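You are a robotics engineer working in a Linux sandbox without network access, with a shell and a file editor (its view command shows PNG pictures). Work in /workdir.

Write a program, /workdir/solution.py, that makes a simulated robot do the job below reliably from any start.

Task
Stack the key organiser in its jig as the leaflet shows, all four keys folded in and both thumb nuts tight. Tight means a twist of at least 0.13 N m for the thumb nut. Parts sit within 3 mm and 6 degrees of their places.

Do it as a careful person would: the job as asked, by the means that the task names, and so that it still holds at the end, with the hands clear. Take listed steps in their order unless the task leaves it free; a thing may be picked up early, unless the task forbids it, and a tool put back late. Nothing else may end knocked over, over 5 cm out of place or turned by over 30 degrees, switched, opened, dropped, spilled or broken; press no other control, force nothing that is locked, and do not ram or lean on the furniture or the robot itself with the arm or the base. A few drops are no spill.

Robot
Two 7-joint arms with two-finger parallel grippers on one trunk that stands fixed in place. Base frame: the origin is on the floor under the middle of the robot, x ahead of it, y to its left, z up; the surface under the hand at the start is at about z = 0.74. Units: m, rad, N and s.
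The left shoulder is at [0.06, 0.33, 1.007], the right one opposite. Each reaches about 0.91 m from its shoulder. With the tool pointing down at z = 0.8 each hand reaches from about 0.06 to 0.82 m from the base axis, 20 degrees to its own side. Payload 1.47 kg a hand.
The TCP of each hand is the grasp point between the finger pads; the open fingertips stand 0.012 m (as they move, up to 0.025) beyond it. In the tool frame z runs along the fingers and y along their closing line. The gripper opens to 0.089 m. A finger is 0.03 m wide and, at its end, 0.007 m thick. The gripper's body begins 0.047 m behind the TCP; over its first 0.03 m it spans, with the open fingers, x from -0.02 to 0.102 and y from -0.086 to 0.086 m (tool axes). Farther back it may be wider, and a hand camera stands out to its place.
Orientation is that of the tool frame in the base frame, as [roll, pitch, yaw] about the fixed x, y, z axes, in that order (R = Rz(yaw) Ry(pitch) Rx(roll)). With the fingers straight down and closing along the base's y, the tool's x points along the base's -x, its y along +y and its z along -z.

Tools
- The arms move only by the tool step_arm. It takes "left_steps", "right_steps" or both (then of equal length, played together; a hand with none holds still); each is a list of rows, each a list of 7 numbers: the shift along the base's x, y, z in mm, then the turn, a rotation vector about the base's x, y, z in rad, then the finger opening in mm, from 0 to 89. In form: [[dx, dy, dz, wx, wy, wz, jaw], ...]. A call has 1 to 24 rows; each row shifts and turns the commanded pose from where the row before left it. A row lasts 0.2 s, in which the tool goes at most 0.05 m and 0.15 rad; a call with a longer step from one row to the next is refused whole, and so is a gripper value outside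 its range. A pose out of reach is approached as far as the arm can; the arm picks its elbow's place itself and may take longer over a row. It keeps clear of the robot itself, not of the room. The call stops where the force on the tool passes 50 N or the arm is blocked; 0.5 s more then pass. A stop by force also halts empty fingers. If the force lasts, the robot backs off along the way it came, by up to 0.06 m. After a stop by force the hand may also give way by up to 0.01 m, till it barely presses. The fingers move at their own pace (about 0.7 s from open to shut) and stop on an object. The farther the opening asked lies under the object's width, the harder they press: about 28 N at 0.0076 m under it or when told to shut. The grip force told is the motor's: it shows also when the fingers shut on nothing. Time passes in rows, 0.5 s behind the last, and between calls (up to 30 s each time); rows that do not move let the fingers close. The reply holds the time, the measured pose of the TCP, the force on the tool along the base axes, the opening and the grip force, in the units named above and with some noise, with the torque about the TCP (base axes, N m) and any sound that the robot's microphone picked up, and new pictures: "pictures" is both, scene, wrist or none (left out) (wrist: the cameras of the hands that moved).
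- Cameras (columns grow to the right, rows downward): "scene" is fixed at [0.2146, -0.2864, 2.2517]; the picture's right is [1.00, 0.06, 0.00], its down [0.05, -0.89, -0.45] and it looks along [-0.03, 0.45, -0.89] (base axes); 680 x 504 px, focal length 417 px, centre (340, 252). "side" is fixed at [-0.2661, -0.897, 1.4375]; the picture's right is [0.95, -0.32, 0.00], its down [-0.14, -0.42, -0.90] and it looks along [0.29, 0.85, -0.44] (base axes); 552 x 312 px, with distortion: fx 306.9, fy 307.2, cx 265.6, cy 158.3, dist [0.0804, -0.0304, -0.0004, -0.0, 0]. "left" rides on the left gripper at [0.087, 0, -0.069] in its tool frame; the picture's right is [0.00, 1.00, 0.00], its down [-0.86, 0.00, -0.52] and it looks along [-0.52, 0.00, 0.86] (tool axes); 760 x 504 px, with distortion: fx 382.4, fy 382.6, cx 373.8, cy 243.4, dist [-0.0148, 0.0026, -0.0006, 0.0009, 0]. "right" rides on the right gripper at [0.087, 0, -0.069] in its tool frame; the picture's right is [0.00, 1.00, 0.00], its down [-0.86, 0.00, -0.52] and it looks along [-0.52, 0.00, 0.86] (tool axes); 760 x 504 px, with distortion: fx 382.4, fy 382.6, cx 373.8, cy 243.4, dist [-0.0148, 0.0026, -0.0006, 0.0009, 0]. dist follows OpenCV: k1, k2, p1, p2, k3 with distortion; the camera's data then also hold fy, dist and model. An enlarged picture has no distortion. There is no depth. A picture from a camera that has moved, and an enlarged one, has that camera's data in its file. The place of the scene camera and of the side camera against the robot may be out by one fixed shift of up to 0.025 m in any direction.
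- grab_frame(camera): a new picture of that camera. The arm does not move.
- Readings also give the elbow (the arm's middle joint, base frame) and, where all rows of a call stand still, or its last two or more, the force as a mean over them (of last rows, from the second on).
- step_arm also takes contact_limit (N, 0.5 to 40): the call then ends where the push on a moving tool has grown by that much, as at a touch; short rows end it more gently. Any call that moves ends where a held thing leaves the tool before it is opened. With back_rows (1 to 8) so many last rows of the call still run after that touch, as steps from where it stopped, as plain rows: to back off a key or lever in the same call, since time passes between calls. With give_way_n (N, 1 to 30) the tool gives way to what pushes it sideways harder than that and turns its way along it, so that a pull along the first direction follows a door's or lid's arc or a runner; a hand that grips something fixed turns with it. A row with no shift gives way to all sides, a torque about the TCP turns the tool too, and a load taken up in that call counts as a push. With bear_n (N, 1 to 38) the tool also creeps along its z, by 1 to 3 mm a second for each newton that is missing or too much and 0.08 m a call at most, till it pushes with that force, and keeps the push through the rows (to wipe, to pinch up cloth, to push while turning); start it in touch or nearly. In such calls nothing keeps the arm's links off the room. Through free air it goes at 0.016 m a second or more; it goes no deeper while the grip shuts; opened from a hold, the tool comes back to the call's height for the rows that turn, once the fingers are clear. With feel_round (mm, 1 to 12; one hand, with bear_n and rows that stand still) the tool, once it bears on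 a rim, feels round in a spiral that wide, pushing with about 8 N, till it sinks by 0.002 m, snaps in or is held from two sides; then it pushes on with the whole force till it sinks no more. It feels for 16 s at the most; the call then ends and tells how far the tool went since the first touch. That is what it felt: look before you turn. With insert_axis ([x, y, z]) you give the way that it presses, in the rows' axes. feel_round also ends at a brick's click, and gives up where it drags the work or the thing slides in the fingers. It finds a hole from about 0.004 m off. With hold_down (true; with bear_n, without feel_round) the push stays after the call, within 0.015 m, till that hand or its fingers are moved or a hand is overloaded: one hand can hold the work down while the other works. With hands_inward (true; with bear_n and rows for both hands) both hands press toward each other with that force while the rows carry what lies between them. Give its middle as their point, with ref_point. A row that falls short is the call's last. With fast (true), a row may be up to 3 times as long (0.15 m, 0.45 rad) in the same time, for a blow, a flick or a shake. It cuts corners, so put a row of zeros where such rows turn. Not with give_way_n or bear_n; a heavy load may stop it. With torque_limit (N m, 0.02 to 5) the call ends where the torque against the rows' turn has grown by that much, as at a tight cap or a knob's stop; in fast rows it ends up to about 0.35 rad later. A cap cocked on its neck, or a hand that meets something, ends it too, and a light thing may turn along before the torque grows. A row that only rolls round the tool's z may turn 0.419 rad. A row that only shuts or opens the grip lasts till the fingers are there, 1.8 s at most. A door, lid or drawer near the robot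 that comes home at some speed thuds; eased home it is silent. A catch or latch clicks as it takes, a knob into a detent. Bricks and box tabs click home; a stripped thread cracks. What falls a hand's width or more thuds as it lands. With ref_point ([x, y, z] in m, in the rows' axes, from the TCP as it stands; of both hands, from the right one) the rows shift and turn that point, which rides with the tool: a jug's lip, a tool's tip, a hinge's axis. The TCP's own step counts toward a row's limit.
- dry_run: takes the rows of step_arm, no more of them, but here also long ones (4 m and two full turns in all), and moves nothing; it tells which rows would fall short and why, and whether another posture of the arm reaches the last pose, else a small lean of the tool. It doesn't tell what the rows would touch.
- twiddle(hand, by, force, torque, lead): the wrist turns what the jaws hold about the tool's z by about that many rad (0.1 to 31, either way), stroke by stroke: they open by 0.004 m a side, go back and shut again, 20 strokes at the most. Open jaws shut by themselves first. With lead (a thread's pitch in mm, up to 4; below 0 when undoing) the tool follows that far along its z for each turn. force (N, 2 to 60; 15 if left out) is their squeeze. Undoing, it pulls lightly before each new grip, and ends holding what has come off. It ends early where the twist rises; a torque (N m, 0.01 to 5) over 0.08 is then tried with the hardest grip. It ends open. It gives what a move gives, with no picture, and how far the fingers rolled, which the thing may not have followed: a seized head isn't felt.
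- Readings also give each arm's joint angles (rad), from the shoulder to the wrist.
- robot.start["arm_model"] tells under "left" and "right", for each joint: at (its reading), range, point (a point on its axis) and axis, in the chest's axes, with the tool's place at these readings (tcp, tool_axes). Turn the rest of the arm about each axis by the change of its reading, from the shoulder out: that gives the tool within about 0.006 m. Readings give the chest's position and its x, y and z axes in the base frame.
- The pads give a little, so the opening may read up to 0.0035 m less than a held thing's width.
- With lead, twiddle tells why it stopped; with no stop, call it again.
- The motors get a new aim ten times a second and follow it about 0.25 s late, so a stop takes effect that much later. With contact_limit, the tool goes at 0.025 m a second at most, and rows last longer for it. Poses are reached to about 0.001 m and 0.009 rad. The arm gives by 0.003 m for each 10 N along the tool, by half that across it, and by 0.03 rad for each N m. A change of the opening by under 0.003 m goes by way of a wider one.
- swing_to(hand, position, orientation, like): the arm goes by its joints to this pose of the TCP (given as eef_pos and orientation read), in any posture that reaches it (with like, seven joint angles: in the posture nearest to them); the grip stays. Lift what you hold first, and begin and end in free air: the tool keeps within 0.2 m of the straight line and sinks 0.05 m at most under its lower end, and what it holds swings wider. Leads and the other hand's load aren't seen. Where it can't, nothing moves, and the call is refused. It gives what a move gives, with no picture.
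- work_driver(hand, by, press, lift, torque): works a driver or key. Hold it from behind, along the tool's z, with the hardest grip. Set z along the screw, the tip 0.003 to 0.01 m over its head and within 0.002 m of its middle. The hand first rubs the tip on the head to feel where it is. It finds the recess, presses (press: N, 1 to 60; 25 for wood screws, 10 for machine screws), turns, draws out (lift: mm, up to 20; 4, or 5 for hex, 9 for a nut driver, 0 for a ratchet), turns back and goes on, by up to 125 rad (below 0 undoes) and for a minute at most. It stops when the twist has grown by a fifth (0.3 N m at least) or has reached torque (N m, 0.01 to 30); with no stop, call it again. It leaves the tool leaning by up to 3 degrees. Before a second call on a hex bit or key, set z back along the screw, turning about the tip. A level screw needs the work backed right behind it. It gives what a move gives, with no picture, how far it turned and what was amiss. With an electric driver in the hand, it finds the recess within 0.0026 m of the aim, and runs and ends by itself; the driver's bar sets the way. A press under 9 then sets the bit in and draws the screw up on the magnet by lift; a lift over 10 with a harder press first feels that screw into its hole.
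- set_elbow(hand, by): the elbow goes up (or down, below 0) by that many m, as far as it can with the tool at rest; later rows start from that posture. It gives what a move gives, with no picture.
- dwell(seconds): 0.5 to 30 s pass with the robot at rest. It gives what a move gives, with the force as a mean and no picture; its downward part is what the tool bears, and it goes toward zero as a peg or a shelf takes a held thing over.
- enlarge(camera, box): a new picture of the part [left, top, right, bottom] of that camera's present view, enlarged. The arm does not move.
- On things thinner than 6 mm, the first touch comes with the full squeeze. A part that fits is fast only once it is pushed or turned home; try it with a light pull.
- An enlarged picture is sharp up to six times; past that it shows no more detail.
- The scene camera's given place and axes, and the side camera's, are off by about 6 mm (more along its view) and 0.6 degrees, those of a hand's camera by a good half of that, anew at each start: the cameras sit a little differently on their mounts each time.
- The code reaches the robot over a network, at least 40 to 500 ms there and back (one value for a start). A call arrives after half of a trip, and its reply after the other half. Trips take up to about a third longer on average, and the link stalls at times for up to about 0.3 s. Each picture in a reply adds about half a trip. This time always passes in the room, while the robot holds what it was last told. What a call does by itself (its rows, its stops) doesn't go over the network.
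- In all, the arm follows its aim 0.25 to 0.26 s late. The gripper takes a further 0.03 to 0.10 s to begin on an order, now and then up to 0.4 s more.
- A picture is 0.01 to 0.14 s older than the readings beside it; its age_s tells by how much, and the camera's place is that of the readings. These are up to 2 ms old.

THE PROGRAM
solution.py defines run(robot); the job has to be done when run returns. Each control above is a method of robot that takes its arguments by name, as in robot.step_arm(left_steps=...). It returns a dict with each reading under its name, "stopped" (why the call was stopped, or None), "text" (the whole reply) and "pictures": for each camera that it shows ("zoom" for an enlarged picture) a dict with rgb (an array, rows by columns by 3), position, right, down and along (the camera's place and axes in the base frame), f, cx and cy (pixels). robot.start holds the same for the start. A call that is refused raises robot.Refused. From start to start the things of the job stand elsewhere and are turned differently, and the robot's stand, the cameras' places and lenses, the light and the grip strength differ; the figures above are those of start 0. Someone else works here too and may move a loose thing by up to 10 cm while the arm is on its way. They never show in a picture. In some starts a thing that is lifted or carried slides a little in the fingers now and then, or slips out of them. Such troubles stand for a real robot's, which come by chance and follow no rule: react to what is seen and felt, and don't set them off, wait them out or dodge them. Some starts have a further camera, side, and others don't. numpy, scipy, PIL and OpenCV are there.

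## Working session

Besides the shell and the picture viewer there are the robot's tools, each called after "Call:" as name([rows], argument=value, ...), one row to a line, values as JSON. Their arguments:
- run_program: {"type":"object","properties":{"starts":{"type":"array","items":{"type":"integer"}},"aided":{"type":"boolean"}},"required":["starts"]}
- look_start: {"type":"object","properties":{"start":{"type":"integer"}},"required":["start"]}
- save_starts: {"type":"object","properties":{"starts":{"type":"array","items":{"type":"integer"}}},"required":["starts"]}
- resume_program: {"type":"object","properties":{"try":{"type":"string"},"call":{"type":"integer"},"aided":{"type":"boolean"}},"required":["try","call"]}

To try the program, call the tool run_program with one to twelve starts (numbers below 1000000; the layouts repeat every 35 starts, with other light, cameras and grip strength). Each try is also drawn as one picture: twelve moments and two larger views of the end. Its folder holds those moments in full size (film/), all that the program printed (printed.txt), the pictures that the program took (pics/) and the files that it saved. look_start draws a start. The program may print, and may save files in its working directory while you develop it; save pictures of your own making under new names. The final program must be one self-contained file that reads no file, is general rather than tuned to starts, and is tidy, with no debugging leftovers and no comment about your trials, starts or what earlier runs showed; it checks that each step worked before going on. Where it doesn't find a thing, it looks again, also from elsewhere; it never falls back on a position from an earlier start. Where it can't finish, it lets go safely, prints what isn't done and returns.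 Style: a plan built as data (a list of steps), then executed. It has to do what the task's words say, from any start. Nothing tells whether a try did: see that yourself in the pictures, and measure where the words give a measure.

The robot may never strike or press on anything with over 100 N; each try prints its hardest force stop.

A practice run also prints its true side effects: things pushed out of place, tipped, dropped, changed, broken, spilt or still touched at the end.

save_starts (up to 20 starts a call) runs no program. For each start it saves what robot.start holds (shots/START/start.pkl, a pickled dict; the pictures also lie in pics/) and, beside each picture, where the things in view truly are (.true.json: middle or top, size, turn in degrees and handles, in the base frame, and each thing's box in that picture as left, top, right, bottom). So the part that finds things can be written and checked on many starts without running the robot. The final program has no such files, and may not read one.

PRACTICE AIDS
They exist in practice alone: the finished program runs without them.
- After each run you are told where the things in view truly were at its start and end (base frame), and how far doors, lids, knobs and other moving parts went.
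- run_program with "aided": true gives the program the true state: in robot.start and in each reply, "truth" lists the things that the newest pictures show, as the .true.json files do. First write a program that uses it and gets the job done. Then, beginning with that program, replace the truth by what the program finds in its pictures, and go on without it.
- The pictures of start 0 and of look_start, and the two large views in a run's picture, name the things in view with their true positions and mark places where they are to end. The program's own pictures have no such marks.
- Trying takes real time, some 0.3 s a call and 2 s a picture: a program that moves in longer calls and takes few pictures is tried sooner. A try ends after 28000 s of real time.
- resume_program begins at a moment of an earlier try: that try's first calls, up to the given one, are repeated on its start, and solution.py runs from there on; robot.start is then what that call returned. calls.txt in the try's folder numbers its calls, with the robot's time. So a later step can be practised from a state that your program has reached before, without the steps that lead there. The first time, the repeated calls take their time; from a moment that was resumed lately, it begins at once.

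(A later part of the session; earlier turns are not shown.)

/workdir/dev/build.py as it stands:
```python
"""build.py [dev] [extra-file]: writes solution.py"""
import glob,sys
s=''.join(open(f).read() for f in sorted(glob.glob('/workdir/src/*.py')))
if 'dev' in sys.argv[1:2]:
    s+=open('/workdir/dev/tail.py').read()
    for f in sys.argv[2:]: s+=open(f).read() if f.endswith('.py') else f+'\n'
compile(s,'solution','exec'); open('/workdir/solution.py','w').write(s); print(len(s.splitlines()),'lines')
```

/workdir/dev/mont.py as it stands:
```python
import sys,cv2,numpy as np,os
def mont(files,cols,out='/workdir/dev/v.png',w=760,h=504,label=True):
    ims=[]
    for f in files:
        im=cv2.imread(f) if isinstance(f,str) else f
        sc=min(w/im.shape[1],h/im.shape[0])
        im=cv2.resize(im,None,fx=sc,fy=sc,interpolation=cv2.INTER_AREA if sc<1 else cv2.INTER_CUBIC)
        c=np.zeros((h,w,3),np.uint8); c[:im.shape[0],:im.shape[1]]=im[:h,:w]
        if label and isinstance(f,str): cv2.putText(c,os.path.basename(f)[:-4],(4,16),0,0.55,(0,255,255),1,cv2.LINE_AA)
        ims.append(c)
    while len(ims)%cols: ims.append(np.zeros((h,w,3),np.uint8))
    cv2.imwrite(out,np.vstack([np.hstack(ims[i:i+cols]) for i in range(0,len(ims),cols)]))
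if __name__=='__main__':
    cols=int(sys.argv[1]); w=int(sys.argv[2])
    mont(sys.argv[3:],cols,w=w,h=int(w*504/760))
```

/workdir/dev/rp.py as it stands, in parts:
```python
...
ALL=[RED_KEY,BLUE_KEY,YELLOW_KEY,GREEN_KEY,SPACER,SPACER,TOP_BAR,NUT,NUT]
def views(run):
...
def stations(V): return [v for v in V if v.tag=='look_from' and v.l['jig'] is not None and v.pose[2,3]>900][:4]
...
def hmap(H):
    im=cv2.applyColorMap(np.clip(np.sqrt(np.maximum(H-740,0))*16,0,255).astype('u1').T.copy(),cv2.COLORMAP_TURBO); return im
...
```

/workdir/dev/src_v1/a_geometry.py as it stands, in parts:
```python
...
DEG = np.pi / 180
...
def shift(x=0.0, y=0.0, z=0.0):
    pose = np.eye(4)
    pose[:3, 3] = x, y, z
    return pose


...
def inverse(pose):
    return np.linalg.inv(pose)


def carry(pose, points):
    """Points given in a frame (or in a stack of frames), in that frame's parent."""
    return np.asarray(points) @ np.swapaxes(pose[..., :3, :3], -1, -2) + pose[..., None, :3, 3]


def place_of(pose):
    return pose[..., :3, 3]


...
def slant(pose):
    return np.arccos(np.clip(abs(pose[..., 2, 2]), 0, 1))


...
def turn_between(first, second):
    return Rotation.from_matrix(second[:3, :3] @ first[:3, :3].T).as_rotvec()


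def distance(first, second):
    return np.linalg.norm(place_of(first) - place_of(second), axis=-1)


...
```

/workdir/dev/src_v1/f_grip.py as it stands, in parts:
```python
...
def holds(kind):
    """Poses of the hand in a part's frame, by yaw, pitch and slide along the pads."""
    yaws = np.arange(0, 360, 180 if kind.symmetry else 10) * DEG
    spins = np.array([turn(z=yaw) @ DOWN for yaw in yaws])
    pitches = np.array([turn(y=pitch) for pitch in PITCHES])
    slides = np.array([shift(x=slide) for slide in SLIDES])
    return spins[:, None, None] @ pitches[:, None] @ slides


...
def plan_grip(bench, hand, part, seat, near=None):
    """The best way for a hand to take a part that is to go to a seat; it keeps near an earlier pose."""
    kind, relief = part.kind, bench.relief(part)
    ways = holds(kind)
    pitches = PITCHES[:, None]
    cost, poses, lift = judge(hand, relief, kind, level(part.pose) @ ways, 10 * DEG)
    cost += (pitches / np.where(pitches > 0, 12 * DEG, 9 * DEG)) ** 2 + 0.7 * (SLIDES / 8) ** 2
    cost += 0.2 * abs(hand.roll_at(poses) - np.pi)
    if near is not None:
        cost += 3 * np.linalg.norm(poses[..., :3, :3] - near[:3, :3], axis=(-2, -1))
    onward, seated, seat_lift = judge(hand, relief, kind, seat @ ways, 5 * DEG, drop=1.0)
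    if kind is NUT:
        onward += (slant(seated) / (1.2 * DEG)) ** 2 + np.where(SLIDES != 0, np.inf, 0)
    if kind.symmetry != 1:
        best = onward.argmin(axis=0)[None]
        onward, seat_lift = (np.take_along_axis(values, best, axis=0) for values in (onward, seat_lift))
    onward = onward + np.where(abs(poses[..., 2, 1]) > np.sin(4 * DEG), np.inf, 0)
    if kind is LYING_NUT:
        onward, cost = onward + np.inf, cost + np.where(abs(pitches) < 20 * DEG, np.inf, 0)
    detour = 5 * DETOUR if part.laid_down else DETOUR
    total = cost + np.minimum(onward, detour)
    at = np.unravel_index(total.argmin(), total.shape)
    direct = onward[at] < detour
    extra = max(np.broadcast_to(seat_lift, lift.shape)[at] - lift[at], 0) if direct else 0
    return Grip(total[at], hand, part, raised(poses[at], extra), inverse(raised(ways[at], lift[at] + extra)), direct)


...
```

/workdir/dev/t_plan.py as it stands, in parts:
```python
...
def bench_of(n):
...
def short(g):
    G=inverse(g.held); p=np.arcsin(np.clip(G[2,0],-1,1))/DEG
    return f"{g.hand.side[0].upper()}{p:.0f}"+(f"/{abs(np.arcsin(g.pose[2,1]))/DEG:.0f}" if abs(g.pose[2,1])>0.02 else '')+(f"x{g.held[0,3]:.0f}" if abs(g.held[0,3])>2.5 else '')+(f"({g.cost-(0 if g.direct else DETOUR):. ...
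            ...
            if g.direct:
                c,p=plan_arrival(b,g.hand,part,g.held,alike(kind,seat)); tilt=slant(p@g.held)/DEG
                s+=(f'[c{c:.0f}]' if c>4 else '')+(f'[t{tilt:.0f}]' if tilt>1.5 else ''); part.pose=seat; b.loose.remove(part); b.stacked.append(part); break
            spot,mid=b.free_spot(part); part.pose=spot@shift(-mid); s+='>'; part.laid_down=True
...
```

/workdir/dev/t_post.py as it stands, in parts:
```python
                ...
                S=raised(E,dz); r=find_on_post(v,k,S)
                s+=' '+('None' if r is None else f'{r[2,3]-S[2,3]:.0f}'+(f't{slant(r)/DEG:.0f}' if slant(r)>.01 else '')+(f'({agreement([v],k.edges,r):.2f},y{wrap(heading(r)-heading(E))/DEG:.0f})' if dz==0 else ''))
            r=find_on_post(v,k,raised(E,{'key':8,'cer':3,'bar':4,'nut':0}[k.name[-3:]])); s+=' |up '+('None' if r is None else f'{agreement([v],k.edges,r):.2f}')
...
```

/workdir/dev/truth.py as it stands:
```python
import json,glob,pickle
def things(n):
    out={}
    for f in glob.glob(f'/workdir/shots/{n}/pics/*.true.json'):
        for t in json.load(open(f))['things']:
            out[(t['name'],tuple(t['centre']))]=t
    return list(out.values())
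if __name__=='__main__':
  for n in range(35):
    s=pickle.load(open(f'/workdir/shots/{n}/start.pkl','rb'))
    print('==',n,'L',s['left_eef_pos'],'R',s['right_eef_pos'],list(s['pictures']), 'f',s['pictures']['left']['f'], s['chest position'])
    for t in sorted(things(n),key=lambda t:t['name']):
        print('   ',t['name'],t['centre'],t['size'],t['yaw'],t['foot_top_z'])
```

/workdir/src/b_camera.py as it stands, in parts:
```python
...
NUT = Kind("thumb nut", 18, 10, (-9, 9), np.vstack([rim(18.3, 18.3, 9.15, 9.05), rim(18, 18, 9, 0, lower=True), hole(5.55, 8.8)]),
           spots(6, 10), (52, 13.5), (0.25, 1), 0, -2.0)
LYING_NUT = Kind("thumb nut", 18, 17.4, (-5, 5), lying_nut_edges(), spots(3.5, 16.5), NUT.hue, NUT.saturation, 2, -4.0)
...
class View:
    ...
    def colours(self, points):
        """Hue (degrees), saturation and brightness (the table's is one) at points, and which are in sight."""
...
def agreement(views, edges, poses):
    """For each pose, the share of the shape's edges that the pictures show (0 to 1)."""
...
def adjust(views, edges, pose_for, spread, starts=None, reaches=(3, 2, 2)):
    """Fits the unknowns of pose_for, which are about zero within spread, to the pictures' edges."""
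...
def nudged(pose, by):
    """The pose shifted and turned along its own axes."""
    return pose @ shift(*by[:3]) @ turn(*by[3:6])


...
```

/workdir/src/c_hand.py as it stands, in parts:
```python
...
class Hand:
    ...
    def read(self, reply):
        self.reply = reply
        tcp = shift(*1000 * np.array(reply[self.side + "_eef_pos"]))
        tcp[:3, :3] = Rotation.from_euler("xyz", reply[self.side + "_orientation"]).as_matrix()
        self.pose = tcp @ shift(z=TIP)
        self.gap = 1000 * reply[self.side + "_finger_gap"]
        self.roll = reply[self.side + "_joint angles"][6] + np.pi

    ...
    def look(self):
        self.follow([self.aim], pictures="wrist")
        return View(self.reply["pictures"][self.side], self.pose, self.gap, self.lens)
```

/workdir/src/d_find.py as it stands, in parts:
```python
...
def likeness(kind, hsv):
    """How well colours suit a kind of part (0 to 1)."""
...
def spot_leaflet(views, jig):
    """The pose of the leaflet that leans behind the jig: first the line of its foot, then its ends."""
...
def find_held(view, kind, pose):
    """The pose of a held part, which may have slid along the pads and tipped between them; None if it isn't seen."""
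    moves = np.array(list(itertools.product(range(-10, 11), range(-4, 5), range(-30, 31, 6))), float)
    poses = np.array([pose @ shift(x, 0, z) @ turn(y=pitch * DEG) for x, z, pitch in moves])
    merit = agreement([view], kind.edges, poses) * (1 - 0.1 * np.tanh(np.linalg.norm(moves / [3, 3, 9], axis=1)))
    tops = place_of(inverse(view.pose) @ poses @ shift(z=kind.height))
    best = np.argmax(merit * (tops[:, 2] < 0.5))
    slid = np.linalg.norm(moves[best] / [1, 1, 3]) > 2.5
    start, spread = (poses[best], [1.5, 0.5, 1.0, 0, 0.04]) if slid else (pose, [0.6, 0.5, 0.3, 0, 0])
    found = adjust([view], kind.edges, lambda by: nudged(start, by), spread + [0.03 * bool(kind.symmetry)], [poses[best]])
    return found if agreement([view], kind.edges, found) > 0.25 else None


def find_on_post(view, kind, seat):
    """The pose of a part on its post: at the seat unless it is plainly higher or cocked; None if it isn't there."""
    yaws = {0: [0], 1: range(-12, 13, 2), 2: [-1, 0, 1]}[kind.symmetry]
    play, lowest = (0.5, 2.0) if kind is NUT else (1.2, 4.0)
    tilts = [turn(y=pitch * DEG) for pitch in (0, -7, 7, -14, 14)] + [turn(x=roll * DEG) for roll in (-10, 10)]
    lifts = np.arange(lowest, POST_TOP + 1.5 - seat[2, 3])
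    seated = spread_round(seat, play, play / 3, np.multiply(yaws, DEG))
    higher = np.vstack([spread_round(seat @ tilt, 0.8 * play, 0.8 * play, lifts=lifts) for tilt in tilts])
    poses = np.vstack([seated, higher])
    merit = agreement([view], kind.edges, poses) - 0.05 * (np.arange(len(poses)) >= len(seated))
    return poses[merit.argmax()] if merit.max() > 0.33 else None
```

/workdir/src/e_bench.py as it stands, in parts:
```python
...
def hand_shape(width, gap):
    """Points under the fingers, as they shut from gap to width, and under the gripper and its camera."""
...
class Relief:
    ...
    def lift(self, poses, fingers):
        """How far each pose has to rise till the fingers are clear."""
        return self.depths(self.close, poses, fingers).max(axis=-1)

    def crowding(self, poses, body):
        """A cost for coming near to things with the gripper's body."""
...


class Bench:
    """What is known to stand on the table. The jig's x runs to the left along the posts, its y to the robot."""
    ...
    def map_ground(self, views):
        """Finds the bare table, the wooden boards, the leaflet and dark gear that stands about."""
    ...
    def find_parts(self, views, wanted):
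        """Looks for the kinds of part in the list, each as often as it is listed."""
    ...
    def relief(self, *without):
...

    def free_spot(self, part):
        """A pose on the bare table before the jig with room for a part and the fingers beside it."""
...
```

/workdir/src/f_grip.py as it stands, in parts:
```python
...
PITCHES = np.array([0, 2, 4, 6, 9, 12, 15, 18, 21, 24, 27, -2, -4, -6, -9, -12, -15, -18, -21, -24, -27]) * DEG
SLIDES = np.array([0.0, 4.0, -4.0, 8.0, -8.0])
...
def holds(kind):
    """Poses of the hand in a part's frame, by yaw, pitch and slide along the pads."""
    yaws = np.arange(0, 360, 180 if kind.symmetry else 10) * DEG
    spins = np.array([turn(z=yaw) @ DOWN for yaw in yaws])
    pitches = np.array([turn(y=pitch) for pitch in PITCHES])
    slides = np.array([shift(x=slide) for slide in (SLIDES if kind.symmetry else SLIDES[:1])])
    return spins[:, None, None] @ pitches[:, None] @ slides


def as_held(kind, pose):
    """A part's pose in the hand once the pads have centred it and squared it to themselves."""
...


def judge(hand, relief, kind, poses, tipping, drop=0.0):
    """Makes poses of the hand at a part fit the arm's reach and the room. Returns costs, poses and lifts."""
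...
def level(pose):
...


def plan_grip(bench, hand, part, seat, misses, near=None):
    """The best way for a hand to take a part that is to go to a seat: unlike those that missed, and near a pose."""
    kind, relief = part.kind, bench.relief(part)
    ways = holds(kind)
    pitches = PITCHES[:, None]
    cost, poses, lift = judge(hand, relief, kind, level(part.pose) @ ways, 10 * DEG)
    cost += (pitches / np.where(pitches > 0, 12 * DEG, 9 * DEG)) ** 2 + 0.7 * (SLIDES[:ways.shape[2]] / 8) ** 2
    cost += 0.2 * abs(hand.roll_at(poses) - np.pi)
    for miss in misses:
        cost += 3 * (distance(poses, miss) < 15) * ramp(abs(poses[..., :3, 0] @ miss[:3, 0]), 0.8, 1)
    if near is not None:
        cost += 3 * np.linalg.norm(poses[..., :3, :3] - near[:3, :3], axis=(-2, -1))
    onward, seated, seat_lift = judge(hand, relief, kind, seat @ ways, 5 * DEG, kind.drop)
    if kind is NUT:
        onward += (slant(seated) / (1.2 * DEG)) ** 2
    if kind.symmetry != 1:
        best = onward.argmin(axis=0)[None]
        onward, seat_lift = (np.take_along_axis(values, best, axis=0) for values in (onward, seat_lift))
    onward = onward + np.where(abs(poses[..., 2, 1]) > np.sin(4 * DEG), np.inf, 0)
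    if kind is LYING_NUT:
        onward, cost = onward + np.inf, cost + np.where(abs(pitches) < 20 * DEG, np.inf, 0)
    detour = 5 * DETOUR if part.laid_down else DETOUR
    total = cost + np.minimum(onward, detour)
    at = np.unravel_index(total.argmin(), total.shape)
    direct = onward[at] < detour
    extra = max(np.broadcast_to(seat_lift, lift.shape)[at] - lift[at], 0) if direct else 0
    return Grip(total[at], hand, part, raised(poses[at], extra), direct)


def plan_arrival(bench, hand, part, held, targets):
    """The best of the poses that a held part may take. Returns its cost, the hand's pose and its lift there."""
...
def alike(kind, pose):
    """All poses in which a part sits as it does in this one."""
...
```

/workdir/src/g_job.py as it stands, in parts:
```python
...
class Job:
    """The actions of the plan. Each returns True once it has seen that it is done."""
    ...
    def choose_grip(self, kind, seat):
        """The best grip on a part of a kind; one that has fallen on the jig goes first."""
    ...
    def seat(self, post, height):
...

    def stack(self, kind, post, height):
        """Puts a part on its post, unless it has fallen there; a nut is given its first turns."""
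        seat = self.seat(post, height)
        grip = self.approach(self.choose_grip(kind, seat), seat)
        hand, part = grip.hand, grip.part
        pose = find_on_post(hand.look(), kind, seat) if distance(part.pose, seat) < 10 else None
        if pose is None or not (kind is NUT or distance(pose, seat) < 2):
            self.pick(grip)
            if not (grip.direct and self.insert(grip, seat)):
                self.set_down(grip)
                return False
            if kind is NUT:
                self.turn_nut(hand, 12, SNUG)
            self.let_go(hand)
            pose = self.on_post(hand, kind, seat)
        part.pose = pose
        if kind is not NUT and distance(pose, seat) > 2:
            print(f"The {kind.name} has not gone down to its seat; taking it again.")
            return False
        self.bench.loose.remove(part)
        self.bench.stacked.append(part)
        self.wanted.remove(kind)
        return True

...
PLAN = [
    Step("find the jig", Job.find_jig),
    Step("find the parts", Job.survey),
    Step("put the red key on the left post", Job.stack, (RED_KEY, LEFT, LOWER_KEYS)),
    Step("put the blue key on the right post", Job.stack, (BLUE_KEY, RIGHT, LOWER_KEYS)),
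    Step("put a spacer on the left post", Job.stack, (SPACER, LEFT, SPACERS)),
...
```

```bash
cd /workdir; cat > dev/ed.py <<'E'
def sub(f,a,b):
    f='/workdir/src/'+f; s=open(f).read(); assert s.count(a)==1,(f,a,s.count(a)); open(f,'w').write(s.replace(a,b))
def between(f,a,b,new):
    f='/workdir/src/'+f; s=open(f).read(); i=s.index(a); j=s.index(b,i) if b else len(s); open(f,'w').write(s[:i]+new+s[j:])
E
cd dev; python3 - <<'E'
from ed import *
between('d_find.py',"    best = np.argmax(merit * (tops","def find_on_post",'''    rough, spin = poses[np.argmax(merit * (tops[:, 2] < 0.5))], 0.03 * bool(kind.symmetry)
    fits = [adjust([view], kind.edges, lambda by: nudged(pose, by), [0.7, 0.5, 0.3, 0, 0, spin]),
            adjust([view], kind.edges, lambda by: nudged(rough, by), [1.5, 0.5, 1.5, 0, 0.04, spin])]
    stayed, slid = agreement([view], kind.edges, np.array(fits))
    return fits[int(slid > stayed + 0.03)] if max(stayed, slid) > 0.25 else None


''')
sub('d_find.py',"    return poses[merit.argmax()] if merit.max() > 0.33 else None\n",'''    hsv, _ = view.colours(carry(poses[merit.argmax()], kind.face))
    return poses[merit.argmax()] if merit.max() > 0.33 and likeness(kind, hsv).mean() > 0.15 else None
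''')
sub('g_job.py',"        pose = find_on_post(hand.look(), kind, seat) if distance(part.pose, seat) < 10 else None\n",
'''        askew = min(np.linalg.norm(turn_between(part.pose, pose)) for pose in alike(kind, seat))
        pose = find_on_post(hand.look(), kind, seat) if distance(part.pose, seat) < 10 and askew < 0.2 else None
''')
E
sed -i "s/f'({agreement(\[v\],k.edges,r):.2f},y/f'({agreement([v],k.edges,r):.2f},c{likeness(k,v.colours(carry(r,k.face))[0]).mean():.2f},y/" t_post.py; python3 t_post.py 017_start47 017_start70 017_start75 017_start78 | awk '{printf "%s | ", $0; if (NR%2==0) print ""}' | sed 's/exp\[[^]]*\]//g'; python3 - <<'E'
import re
s=open('t_plan.py').read()
s=s.replace("G=inverse(g.held); p=","g.held=as_held(g.part.kind,inverse(g.pose)@g.part.pose); G=inverse(g.held); p=").replace("c,p=plan_arrival","c,p,lf_=plan_arrival").replace("(f'[t{tilt:.0f}]' if tilt>1.5 else '')","(f'[t{tilt:.0f}]' if tilt>1.5 else '')+(f'[d{lf_:.0f}]' if lf_>2 else '')+(f'[b{g.part.kind.height-g.held[2,3]:.1f}]' if g.part.kind.height-g.held[2,3]<2.9 else '')")
open('t_plan.py','w').write(s)
E
time python3 t_plan.py
```

```text
017_start47 | 12red 0(0.64,c0.88,y-2) 5 6 9 |up 0.42 | 
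16blu 0(0.73,c0.88,y0) 5 8 11 |up 0.45 | 20spa 0(0.78,c1.00,y0) 0 7t7 10t7 |up 0.69 | 
11red  fit[-1.2 -0.2 -0.9] true[-1.4  0.1 -0.8] dp0 | 15blu  fit[ 0.4 -0.1  0.5] true[-0.1  0.1  0.5] dp1 | 
19spa  fit[9.8 0.1 1.6] true[9.4 0.6 1.1] dp0 | 23spa  fit[11.5  0.2  3.3] true[12.1  0.3  3.2] dp6 | 
017_start70 | 12red 0(0.65,c0.93,y0) 4 8 11 |up 0.52 | 
16blu 0(0.70,c0.94,y-2) 0 8 11 |up 0.41 | 20spa 0(0.78,c1.00,y0) 0 8 11 |up 0.78 | 
28spa 0(0.71,c1.00,y0) 0 8 11 |up 0.65 | 32yel 0(0.69,c0.74,y0) 0 5t7 8t7 |up 0.38 | 
36gre 0(0.68,c0.88,y0) 0 6 9 |up 0.50 | 46gre 0(0.70,c0.88,y0) 0 7t10 10t10 |up 0.45 | 
50top 0(0.66,c0.99,y0) 0 6 9 |up 0.58 | 54thu 2(0.70,c0.99,y0) 5 9 12 |up 0.70 | 
55thu 0(0.63,c0.98,y0) 3 6 9 |up 0.63 | 11red  fit[-1.6  0.1 -0.4] true[-1.4 -0.3 -0.1] dp0 | 
15blu  fit[-1.3 -0.1 -1.4] true[-1.4  0.5 -1. ] dp0 | 19spa  fit[ 3.4 -0.   0.8] true[ 3.1 -0.2  0.9] dp0 | 
27spa  fit[-0.3  0.   0.7] true[-0.3  0.   1.1] dp0 | 31yel  fit[-0.7 -0.  -1. ] true[-0.9  0.1  0.3] dp0 | 
35gre  fit[-0.9 -0.1 -0.2] true[-1.3  0.4 -0.4] dp1 | 45gre  fit[-2.9 -0.1  3.5] true[-1.2  0.1  2.7] dp1 | 
49top  fit[-0.4  0.2 -2.8] true[-0.7 -0.1 -3.4] dp0 | 53thu  fit[0.1 0.  7.5] true[ 0.5 -0.1  7.2] dp0 | 
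017_start75 | 12red 0(0.61,c0.94,y0) 6 7 10 |up 0.49 | 
16blu 0(0.76,c0.88,y0) 4 8 11 |up 0.59 | 20blu 0(0.71,c0.88,y0) 0 6 9 |up 0.40 | 
30spa 0(0.76,c0.94,y0) 4 8 11 |up 0.77 | 34spa 0(0.72,c0.94,y0) 0 5t10 8t10 |up 0.51 | 
38yel 0(0.69,c0.70,y0) 4 9 12 |up 0.52 | 42gre 0(0.67,c0.94,y0) 4 7 10 |up 0.34 | 
46top 0(0.64,c0.98,y0) 0 6 9 |up 0.50 | 11red  fit[-0.6  0.1 -1.5] true[-1.1 -0.  -1.3] dp1 | 
15blu  fit[-3.8  0.  -0. ] true[-3.1 -0.   0.4] dp0 | 19blu  fit[-0.8  0.1 -1.2] true[-1.9  0.6  0. ] dp1 | 
29spa  fit[-1.2 -0.   0.9] true[-1.8 -0.2  0.7] dp0 | 33spa  fit[-0.5 -0.1  0.6] true[-0.4  0.4  0.7] dp0 | 
37yel  fit[-0.5  0.1 -1.4] true[-0.5  0.6 -1.2] dp0 | 41gre  fit[-7.  -0.  -2.7] true[-5.9  0.1 -3.7] dp0 | 
45top  fit[-0.3 -0.1 -0.8] true[-0.  -0.2 -0.9] dp0 | 017_start78 | 
12red 0(0.60,c0.88,y0) 5 9 12 |up 0.48 | 16blu 0(0.78,c0.88,y0) 0 9t10 12t10 |up 0.61 | 
20spa 0(0.74,c0.86,y0) 0 8t7 11t7 |up 0.73 | 31spa 0(0.74,c0.91,y0) 0 4 7 |up 0.59 | 
35yel 0(0.66,c0.90,y0) 6 10 13 |up 0.51 | 39gre 0(0.65,c1.00,y0) 0 0 11t10 |up 0.50 | 
43top 0(0.68,c1.00,y0) 0 6 9 |up 0.61 | 11red  fit[-1.4 -0.1 -0.5] true[-2.5  0.2 -0.1] dp0 | 
15blu  fit[-7.4 -0.3  2.1] true[-7.6  0.2  2.5] dp0 | 19spa  fit[-0.1 -0.2  0.6] true[-0.9  0.5 -0.3] dp0 | 
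23spa  fit[ 0.1 -0.1  1.4] true[-0.7 -0.   1.1] dp0 | 30spa  fit[ 3.8 -0.1  1.7] true[ 4.8 -0.4  0.9] dp0 | 
34yel  fit[-1.  -0.2 -0.6] true[-1.3  0.3 -0. ] dp0 | 38gre  fit[ 8.7 -0.4  1.2] true[ 8.9 -0.2  0.9] dp0 | 
42top  fit[3.2 0.  1.4] true[ 3.1 -0.2  1. ] dp1 | 0 re:L0 bl:L0 sp:L12 sp:R4 ye:L0 gr:L0 to:R9 th:L0 th:L3
1 re:L2 bl:L12x-4 sp:R4 sp:R0 ye:L2 gr:L12 to:R0 th:R0 th:L4>R0
2 re:L0 bl:L0 sp:L0 sp:L0 ye:L0 gr:L0 to:L6 th:L0 th:R-9>L0
3 re:L0 bl:L0 sp:L9 sp:R9 ye:L0 gr:L0 to:R18x-7(5)[t2] th:L0 th:L0
4 re:L0 bl:L0 sp:L4 sp:R4 ye:L0 gr:L0 to:R9 th:L0 th:L5(6)
5 re:L2 bl:L12x-4 sp:R4 sp:R0 ye:R6 gr:L12 to:R0 th:R0 th:FAIL
6 re:L0 bl:L0 sp:L9 sp:R9 ye:L0 gr:L0 to:R19/3x4(7) th:L0 th:L21>L0
7 re:L2 bl:L12x-4 sp:R4 sp:R0 ye:R4 gr:L12 to:R0 th:R0 th:R21>R0
8 re:L4 bl:L21x-8(8)[t3] sp:L16[d2] sp:R9 ye:L6 gr:L21(5)[t2] to:R18x5 th:L2(4) th:R15>R4(17)
9 re:L0 bl:L0 sp:L9 sp:R4 ye:L0 gr:L0 to:R9 th:L0 th:L0(5)
10 re:L0 bl:L-2 sp:R6 sp:R2 ye:L0 gr:L-2 to:R6 th:L4(5) th:R2/2
11 re:L2 bl:L12x-4 sp:R4 sp:R0 ye:L2 gr:L12 to:R0 th:R0 th:R0
12 re:L0 bl:L4 sp:L15[d2] sp:R15 ye:L0 gr:L4 to:R23/6x-4(16)>L0 th:L0 th:L0[t2]
13 re:L0 bl:L0 sp:L12 sp:R4 ye:L0 gr:L0 to:R9 th:L0 th:R-21(10)>L0
14 re:L-2 bl:L12x-4 sp:R4 sp:R0 ye:R6 gr:L12 to:R0 th:R0 th:R18x-3(8)>R0
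15 re:L0 bl:L0 sp:L0 sp:L0 ye:L0 gr:L0 to:L0 th:L0 th:L0
16 re:L0 bl:L-2 sp:L6 sp:L9 ye:L0 gr:L-2 to:R6>L0 th:L0 th:R27x-4(49)>L0[t2]
17 re:L0 bl:L0 sp:L6 sp:R9 ye:L0 gr:L0 to:R15x-7(7)[c4][t4] th:L0 th:L5(5)
18 re:L0 bl:L4 sp:R6 sp:R0 ye:L0 gr:L4 to:R4 th:L0 th:R0
19 re:L2 bl:L12x-4 sp:R4 sp:R0 ye:R6 gr:L12 to:R0 th:R0 th:R0
20 re:L0 bl:L0 sp:R12[d3] sp:R6 ye:L0 gr:L0 to:R9x-4 th:L0 th:L0
21 re:L0 bl:L0 sp:L9 sp:R4 ye:L0 gr:L0 to:R6[t2] th:L0 th:L0
22 re:L4 bl:L9>R9x-4[t2] sp:R15[d3] sp:R9 ye:L6 gr:L0>R9x-4[t2] to:R18x5(4) th:L2(4) th:L0>R4(17)
23 re:L2 bl:L9/2(4)[t2] sp:R4 sp:R0 ye:L2 gr:L12 to:R0 th:R0 th:FAIL
24 re:L2 bl:L12x-4(5) sp:R4 sp:R0 ye:L2 gr:L12 to:R0 th:R0 th:R0
25 re:L0 bl:L-2 sp:L2 sp:R0 ye:L0 gr:L-2 to:R4 th:L0 th:R1
26 re:L4 bl:L24x-8(7) sp:R15[d3] sp:R9 ye:L6 gr:L21(5)[t2] to:R18x5(4) th:R0>L2(4) th:FAIL
27 re:L0 bl:L-2 sp:L2 sp:L6 ye:L0 gr:L-2 to:L25/2x5(6) th:L0 th:R15>L0[t2]
28 re:L0 bl:L0 sp:L12 sp:R4 ye:L0 gr:L0 to:R9 th:L0(4)[b2.0] th:R-15>L0
29 re:L2 bl:L12x-4 sp:R4 sp:R0 ye:L2 gr:L12 to:R0 th:R0 th:R0
30 re:L0 bl:L0 sp:L12 sp:R4 ye:L0 gr:L0 to:R9 th:L0 th:L15>L0
31 re:L0 bl:L0 sp:L0 sp:L0 ye:L0 gr:L0 to:L0 th:FAIL th:FAIL
32 re:L0 bl:L4 sp:L6 sp:L12[d3] ye:L0 gr:L4 to:R2>L0 th:L1 th:R-6>L0[t2]
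33 re:L0 bl:L0 sp:L12 sp:R4 ye:L0 gr:L0 to:R9 th:L0 th:R0
34 re:L0 bl:L0 sp:L0 sp:L4 ye:L0 gr:L0 to:L15x9 th:L0 th:L0
real	0m24.392s
user	0m23.584s
sys	0m0.621s
```

```bash
cd /workdir/dev; python3 - <<'E'
from ed import *
sub('f_grip.py',"for slide in (SLIDES if kind.symmetry else SLIDES[:1])])","for slide in SLIDES])")
sub('f_grip.py',"0.7 * (SLIDES[:ways.shape[2]] / 8) ** 2","(SLIDES / (10 if kind.symmetry else 4)) ** 2")
sub('f_grip.py',"        onward += (slant(seated) / (1.2 * DEG)) ** 2\n","        onward += (slant(seated) / (1.2 * DEG)) ** 2 + np.where(SLIDES != 0, np.inf, 0)\n")
E
python3 t_plan.py 5 14 16 23 26 31 13 28 | sed 's/re:.*to:/to:/'; python3 - <<'E'
from truth import things
for n in (5,14,16,23,26,31,13,28):
    print(n,[(t['name'][:5],t['centre'],t['yaw']) for t in things(n) if t['name'] in('thumb nut','bottom bar','leaflet') ])
E
```

```text
5 to:R0 th:R0 th:L6x-8(4)>R0
14 to:R0 th:R0 th:R6x-4>R0
16 to:R6>L0 th:L0 th:R23(9)>L0[t2]
23 to:R0 th:R0 th:R4x-8(4)>R0
26 to:R18x5(4) th:R0>L2(4) th:FAIL
31 to:L0 th:L4x-4>L0 th:FAIL
13 to:R9 th:L0 th:R-21(10)>L0
28 to:R9 th:L0(4)[b2.0] th:R-12x-3>L0
5 [('thumb', [0.718, 0.043, 0.745], -180.0), ('thumb', [0.614, -0.054, 0.745], -91.0), ('botto', [0.68, -0.035, 0.768], -90.0)]
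14 [('thumb', [0.562, -0.325, 0.745], 129.0), ('thumb', [0.724, -0.043, 0.745], 3.0), ('botto', [0.68, -0.035, 0.768], -90.0)]
16 [('thumb', [0.819, -0.053, 0.745], -129.0), ('thumb', [0.66, 0.076, 0.745], 72.0), ('botto', [0.73, 0.115, 0.768], -90.0)]
23 [('thumb', [0.573, 0.022, 0.745], -125.0), ('thumb', [0.717, -0.064, 0.745], -1.0), ('botto', [0.68, -0.035, 0.768], -90.0)]
26 [('thumb', [0.88, -0.191, 0.745], -18.0), ('thumb', [0.597, -0.189, 0.753], 165.0)]
31 [('thumb', [0.695, 0.403, 0.745], -133.0), ('thumb', [0.536, 0.484, 0.745], 34.0)]
13 [('thumb', [0.798, -0.204, 0.745], 6.0), ('thumb', [0.518, -0.007, 0.745], 176.0), ('botto', [0.68, 0.065, 0.768], -90.0)]
28 [('thumb', [0.588, -0.059, 0.745], 98.0), ('thumb', [0.657, -0.252, 0.745], 55.0), ('botto', [0.68, 0.065, 0.768], -90.0)]
```

```bash
cd /workdir/dev; cat > t_dbg.py <<'E'
import sys; n=int(sys.argv[1]); sys.argv[1:]=['0']
src=open('t_plan.py').read().split('for n in map')[0]; exec(src)
job=Job(FakeRobot,ALL); job.bench,lf=bench_of(n); b=job.bench; print('leaflet known',lf)
b.loose=[p for p in b.loose if p.kind.name=='thumb nut']
for part in b.loose:
    print(place_of(part.pose),place_of(inverse(b.jig)@part.pose))
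    for h in job.hands:
        rel=b.relief(part); ways=holds(part.kind); cost,poses,lift=judge(h,rel,part.kind,level(part.pose)@ways,10*DEG)
        g=plan_grip(b,h,part,job.seat(45,775.3),[]); print(' ',h.side,'total',g.cost)
        for i in np.argsort(cost.ravel())[:3]:
            at=np.unravel_index(i,cost.shape); P=poses[at]; fingers,body=hand_shape(18,27)
            print('   ',at[0]*10,round(PITCHES[at[1]]/DEG),SLIDES[at[2]],'cost %.1f lift %.1f crowd %.1f slant %.0f lat %.0f'%(cost[at],lift[at],rel.crowding(P,body),slant(P)/DEG,np.arcsin(P[2,1])/DEG))
E
python3 t_dbg.py 26; python3 t_dbg.py 31; python3 t_dbg.py 8; python3 - <<'E'
from truth import things
for n in (26,31): print(n,[(t['name'][:9],t['centre'][:2],t['yaw']) for t in things(n)])
E
```

```text
leaflet known False
[ 880. -191.  740.] [-206. -150.    0.]
  left total inf
    0 0 0.0 cost inf lift 0.0 crowd 49.1 slant 40 lat -9
    0 0 4.0 cost inf lift 0.0 crowd 45.5 slant 40 lat -9
    0 0 -4.0 cost inf lift 0.0 crowd 51.7 slant 40 lat -9
  right total 125.66903238636775
    210 27 -8.0 cost 110.4 lift 59.6 crowd 0.0 slant 27 lat 0
    200 27 -8.0 cost 110.5 lift 65.0 crowd 0.0 slant 27 lat -0
    210 27 -4.0 cost 110.7 lift 61.8 crowd 0.0 slant 28 lat 0
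[ 597. -189.  748.] [-204.  133.    8.]
  left total 9.865445127232588
    350 24 8.0 cost 0.0 lift 2.8 crowd 0.0 slant 24 lat 0
    10 18 4.0 cost 0.0 lift 3.4 crowd 0.0 slant 18 lat 0
    10 18 8.0 cost 0.0 lift 2.2 crowd 0.0 slant 18 lat 0
  right total 9.001005145555617
    0 -4 -8.0 cost 0.0 lift 2.0 crowd 0.0 slant 4 lat 0
    0 -6 0.0 cost 0.0 lift 2.0 crowd 0.0 slant 6 lat 0
    0 -6 4.0 cost 0.0 lift 2.0 crowd 0.0 slant 6 lat 0
leaflet known False
[695. 403. 740.] [-171.1  -96.2    0. ]
  left total 110.00154297545023
    70 12 -4.0 cost 110.0 lift 36.2 crowd 0.0 slant 12 lat 0
    190 -2 -4.0 cost 110.0 lift 36.5 crowd 0.0 slant 2 lat 0
    190 -2 4.0 cost 110.0 lift 24.4 crowd 0.0 slant 2 lat 0
  right total inf
    0 0 0.0 cost inf lift 0.0 crowd 0.0 slant 40 lat -1
    0 0 4.0 cost inf lift 0.0 crowd 0.0 slant 40 lat -1
    0 0 -4.0 cost inf lift 0.0 crowd 0.0 slant 40 lat -1
[536. 484. 740.] [ -1.4 -41.    0. ]
  left total 10.201423749356163
    200 6 8.0 cost 0.0 lift 3.9 crowd 0.0 slant 6 lat 0
    190 18 8.0 cost 0.0 lift 2.2 crowd 0.0 slant 18 lat 0
    190 12 8.0 cost 0.0 lift 2.0 crowd 0.0 slant 12 lat 0
  right total inf
    0 0 0.0 cost inf lift 0.0 crowd 9.2 slant 40 lat 16
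    0 0 4.0 cost inf lift 0.0 crowd 13.9 slant 40 lat 16
    0 0 -4.0 cost inf lift 0.0 crowd 9.4 slant 40 lat 16
leaflet known False
[797. -87. 740.] [-102.  -67.    0.]
  left total 33.4631140690732
    240 27 0.0 cost 19.4 lift 8.5 crowd 0.0 slant 34 lat 0
    240 27 4.0 cost 20.8 lift 7.0 crowd 0.0 slant 35 lat 0
    230 27 0.0 cost 21.5 lift 8.8 crowd 0.0 slant 34 lat -1
  right total 10.979689751719047
    80 -24 -8.0 cost 0.0 lift 2.8 crowd 0.0 slant 24 lat 0
    80 -27 -8.0 cost 0.0 lift 3.2 crowd 0.0 slant 27 lat 0
    250 27 8.0 cost 0.0 lift 3.2 crowd 0.0 slant 27 lat 0
[ 575. -152.  748.] [-167.  155.    8.]
  left total 4.33610946344796
    60 15 0.0 cost 0.0 lift 3.9 crowd 0.0 slant 15 lat 0
    190 15 0.0 cost 0.0 lift 2.5 crowd 0.0 slant 15 lat 0
    190 15 4.0 cost 0.0 lift 2.8 crowd 0.0 slant 15 lat 0
  right total 9.006748351492314
    170 18 8.0 cost 0.0 lift 2.2 crowd 0.0 slant 18 lat 0
    280 -4 -4.0 cost 0.0 lift 2.0 crowd 0.0 slant 4 lat 0
    280 -4 8.0 cost 0.0 lift 2.0 crowd 0.0 slant 4 lat 0
26 [('red key', [0.643, 0.195], -93.0), ('blue key', [0.734, 0.19], -93.0), ('yellow ke', [0.597, 0.198], -93.0), ('green key', [0.688, 0.193], -93.0), ('white spa', [0.677, -0.163], -91.0), ('white spa', [0.676, -0.223], -91.0), ('orange to', [0.732, -0.194], -91.0), ('thumb nut', [0.88, -0.191], -18.0), ('thumb nut', [0.597, -0.189], 165.0), ('ribbed be', [0.665, 0.194], -93.0), ('ribbed be', [0.666, -0.193], -91.0), ('camera', [0.655, -0.405], -90.0)]
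31 [('red key', [0.332, 0.519], -47.0), ('blue key', [0.399, 0.582], -47.0), ('yellow ke', [0.298, 0.488], -47.0), ('green key', [0.365, 0.551], -47.0), ('white spa', [0.591, 0.284], -45.0), ('white spa', [0.633, 0.242], -45.0), ('orange to', [0.652, 0.303], -45.0), ('thumb nut', [0.695, 0.403], -133.0), ('thumb nut', [0.536, 0.484], 34.0), ('ribbed be', [0.349, 0.535], -47.0), ('ribbed be', [0.605, 0.256], -45.0)]
```

```bash
cd /workdir/dev; cat > t_real.py <<'E'
import sys; runs=sys.argv[1:]; sys.argv[1:]=['0']
exec(open('t_plan.py').read().split('for n in map')[0])
ims=[]
for run in runs:
    V,J=views(run); job=Job(FakeRobot,ALL); b=job.bench=Bench(J); S=stations(V); b.map_ground(S); b.find_parts(S,ALL); out=[]
    im=hmap(b.relief().heights); ims.append(im); print(run,'leaflet',place_of(inverse(J)@spot_leaflet(S,J)),' '.join(f'{p.kind.name[:3]}{place_of(p.pose).round().astype(int)}' for p in b.loose))
    for h in job.hands: h.lens.grey=1 if any(v.side==h.side for v in S) else None
    for st in PLAN:
        if st.action is not Job.stack: continue
        kind,post,z=st.arguments; seat=job.seat(post,z); s=kind.name[:2]+':'
        for k in range(3):
            try: g=job.choose_grip(kind,seat)
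            except Mishap as m: s+='FAIL'; break
            s+=short(g); job.busy=[g.hand]; g.hand.aim=g.pose; part=g.part
            if g.direct:
                c,p,lf_=plan_arrival(b,g.hand,part,g.held,alike(kind,seat)); tilt=slant(p@g.held)/DEG
                s+=(f'[c{c:.0f}]' if c>4 else '')+(f'[t{tilt:.0f}]' if tilt>1.5 else '')+(f'[b{g.part.kind.height-g.held[2,3]:.1f}]' if g.part.kind.height-g.held[2,3]<2.9 else ''); part.pose=seat; b.loose.remove(part); b.stacked.append(part); break
            spot,mid=b.free_spot(part); part.pose=spot@shift(-mid); s+='>'; part.laid_down=True
            if part.kind is LYING_NUT: part.kind=NUT
        out.append(s)
    print('   ',' '.join(out),flush=True)
mont(ims,2,w=750,h=500)
E
python3 t_real.py 016_start43 016_start48 016_start61 016_start66 017_start47 017_start70 017_start75 017_start78
```

```text
016_start43 leaflet [  30.1 -131.     0. ] spa[ 673 -158  756] spa[ 677 -218  756] thu[797 -87 740] thu[ 576 -152  748] yel[590 174 756] blu[727 193 756] top[ 731 -183  756] gre[681 186 756] red[636 180 756]
    re:L4 bl:L21x-8(8)[t3] sp:L16 sp:R9 ye:L6 gr:L21x8(5) to:R18x5 th:L2(4) th:R15>R4(17)
016_start48 leaflet [ -41.  -151.1    0. ] spa[ 680 -110  756] spa[ 680 -170  756] top[ 736 -140  756] thu[ 798 -203  740] thu[518  -7 740] yel[594 264 756] blu[729 237 756] gre[684 246 756] red[639 255 756]
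    re:L0 bl:L0 sp:L12 sp:R4 ye:L0 gr:L0 to:R9 th:L0 th:R-22/2(12)>L0
016_start61 leaflet [ 33.  -97.5   0. ] spa[ 677 -163  756] spa[ 676 -223  756] thu[ 597 -189  748] blu[735 206 756] thu[ 879 -191  740] yel[598 213 756] top[ 732 -194  756] gre[689 208 756] red[644 211 756]
    re:L6 bl:L24x-9(7)[t2] sp:R15 sp:R9 ye:L6 gr:L21x8(5) to:R18[t2] th:R0>L2(4) th:FAIL
016_start66 leaflet [ -47.9 -140.2    0. ] spa[591 284 756] spa[634 242 756] thu[536 484 740] thu[694 403 740] blu[388 594 756] yel[287 499 756] top[652 303 756] gre[354 562 756] red[320 531 756]
    re:L0 bl:L0 sp:L0 sp:L0 ye:L0 gr:L0 to:L0 th:L0 th:L0x-4>L0
017_start47 leaflet [  20.3 -124.     0. ] spa[730 -60 756] thu[608  33 740] thu[583 -72 740] spa[ 730 -120  756] yel[616 293 756] top[786 -90 756] blu[754 287 756] gre[708 289 756] red[663 291 756]
    re:L0 bl:L4 sp:L15 sp:R15 ye:L0 gr:L4 to:R20/7x-4(17)>L0 th:L0 th:L0[t2]
017_start70 leaflet [   2.9 -111.     0. ] spa[ 677 -113  756] thu[605  34 740] thu[735  59 740] top[ 731 -146  756] blu[671 270 756] yel[533 277 756] gre[625 273 756] red[579 275 756] spa[452 -35 748]
    re:L0 bl:L0 sp:L0 sp:R4 ye:L0 gr:L0 to:R9 th:L0 th:L3
017_start75 leaflet [  49.2 -133.7    0. ] spa[ 686 -198  756] spa[ 680 -258  756] thu[614 -54 740] thu[718  43 740] top[ 739 -234  756] blu[687 199 756] gre[640 194 756] yel[549 183 756] red[595 189 756]
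    re:L2 bl:L12x-4 sp:R4 sp:R0 ye:R6 gr:L12 to:R0 th:R0 th:L6x-8(4)>R0
017_start78 leaflet [  30.1 -131.     0. ] spa[ 672 -158  756] spa[ 677 -218  756] thu[797 -87 740] thu[ 576 -152  748] top[ 730 -183  756] yel[590 174 756] blu[727 193 756] gre[682 187 756] red[636 180 756]
    re:L4 bl:L21x-8(8)[t3] sp:L16 sp:R9 ye:L6 gr:L21x8(5) to:R18x5 th:L2(4) th:R15>R4(17)
```

```bash
cd /workdir; python3 dev/build.py; cat dev/tail.py | head -5
```

```text
1289 lines


# ======== dev logging
import pickle, sys
np.set_printoptions(suppress=True, linewidth=200, precision=1)
```

View /workdir/dev/v.png

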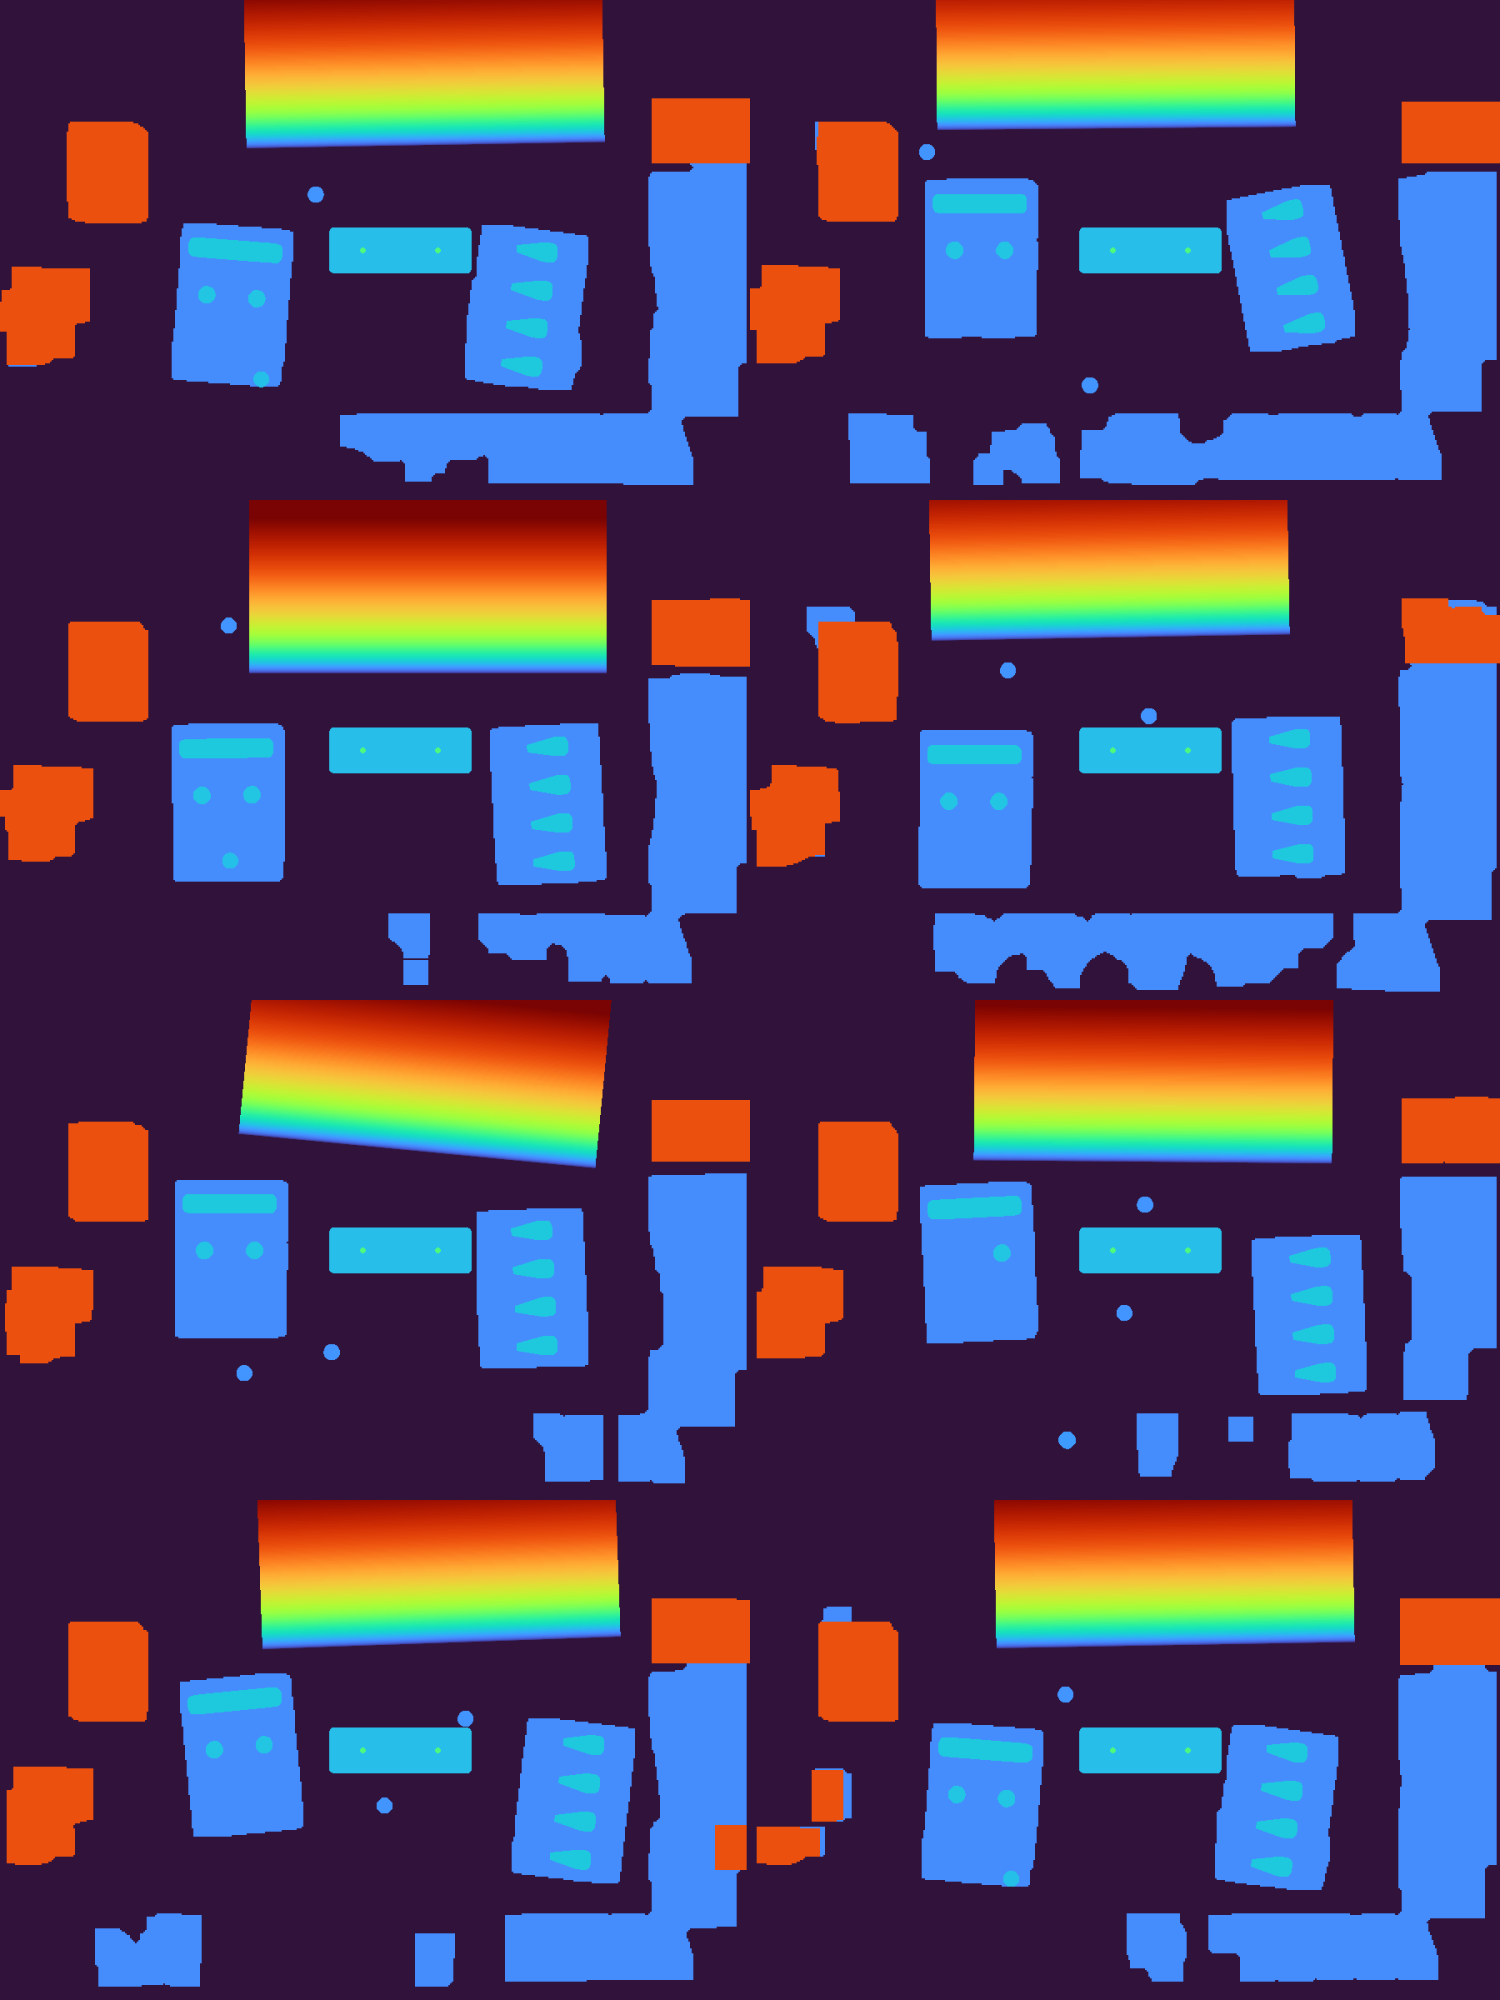

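```bash
cd /workdir/dev; python3 - <<'E'
from rp import *
V,J=views('016_start61'); S=stations(V); V2,J2=views('017_start78'); S2=stations(V2)
ims=[S[3].rgb.astype('u1')[...,::-1],S[2].rgb.astype('u1')[...,::-1],S2[3].rgb.astype('u1')[...,::-1],S2[2].rgb.astype('u1')[...,::-1]]
ims+=[cv2.imread(f'/workdir/runs/018_start0/hand{i}.png') for i in (2,3)]
mont([np.ascontiguousarray(i) for i in ims],2,w=900,h=597)
E
```

```text
(no output)
```

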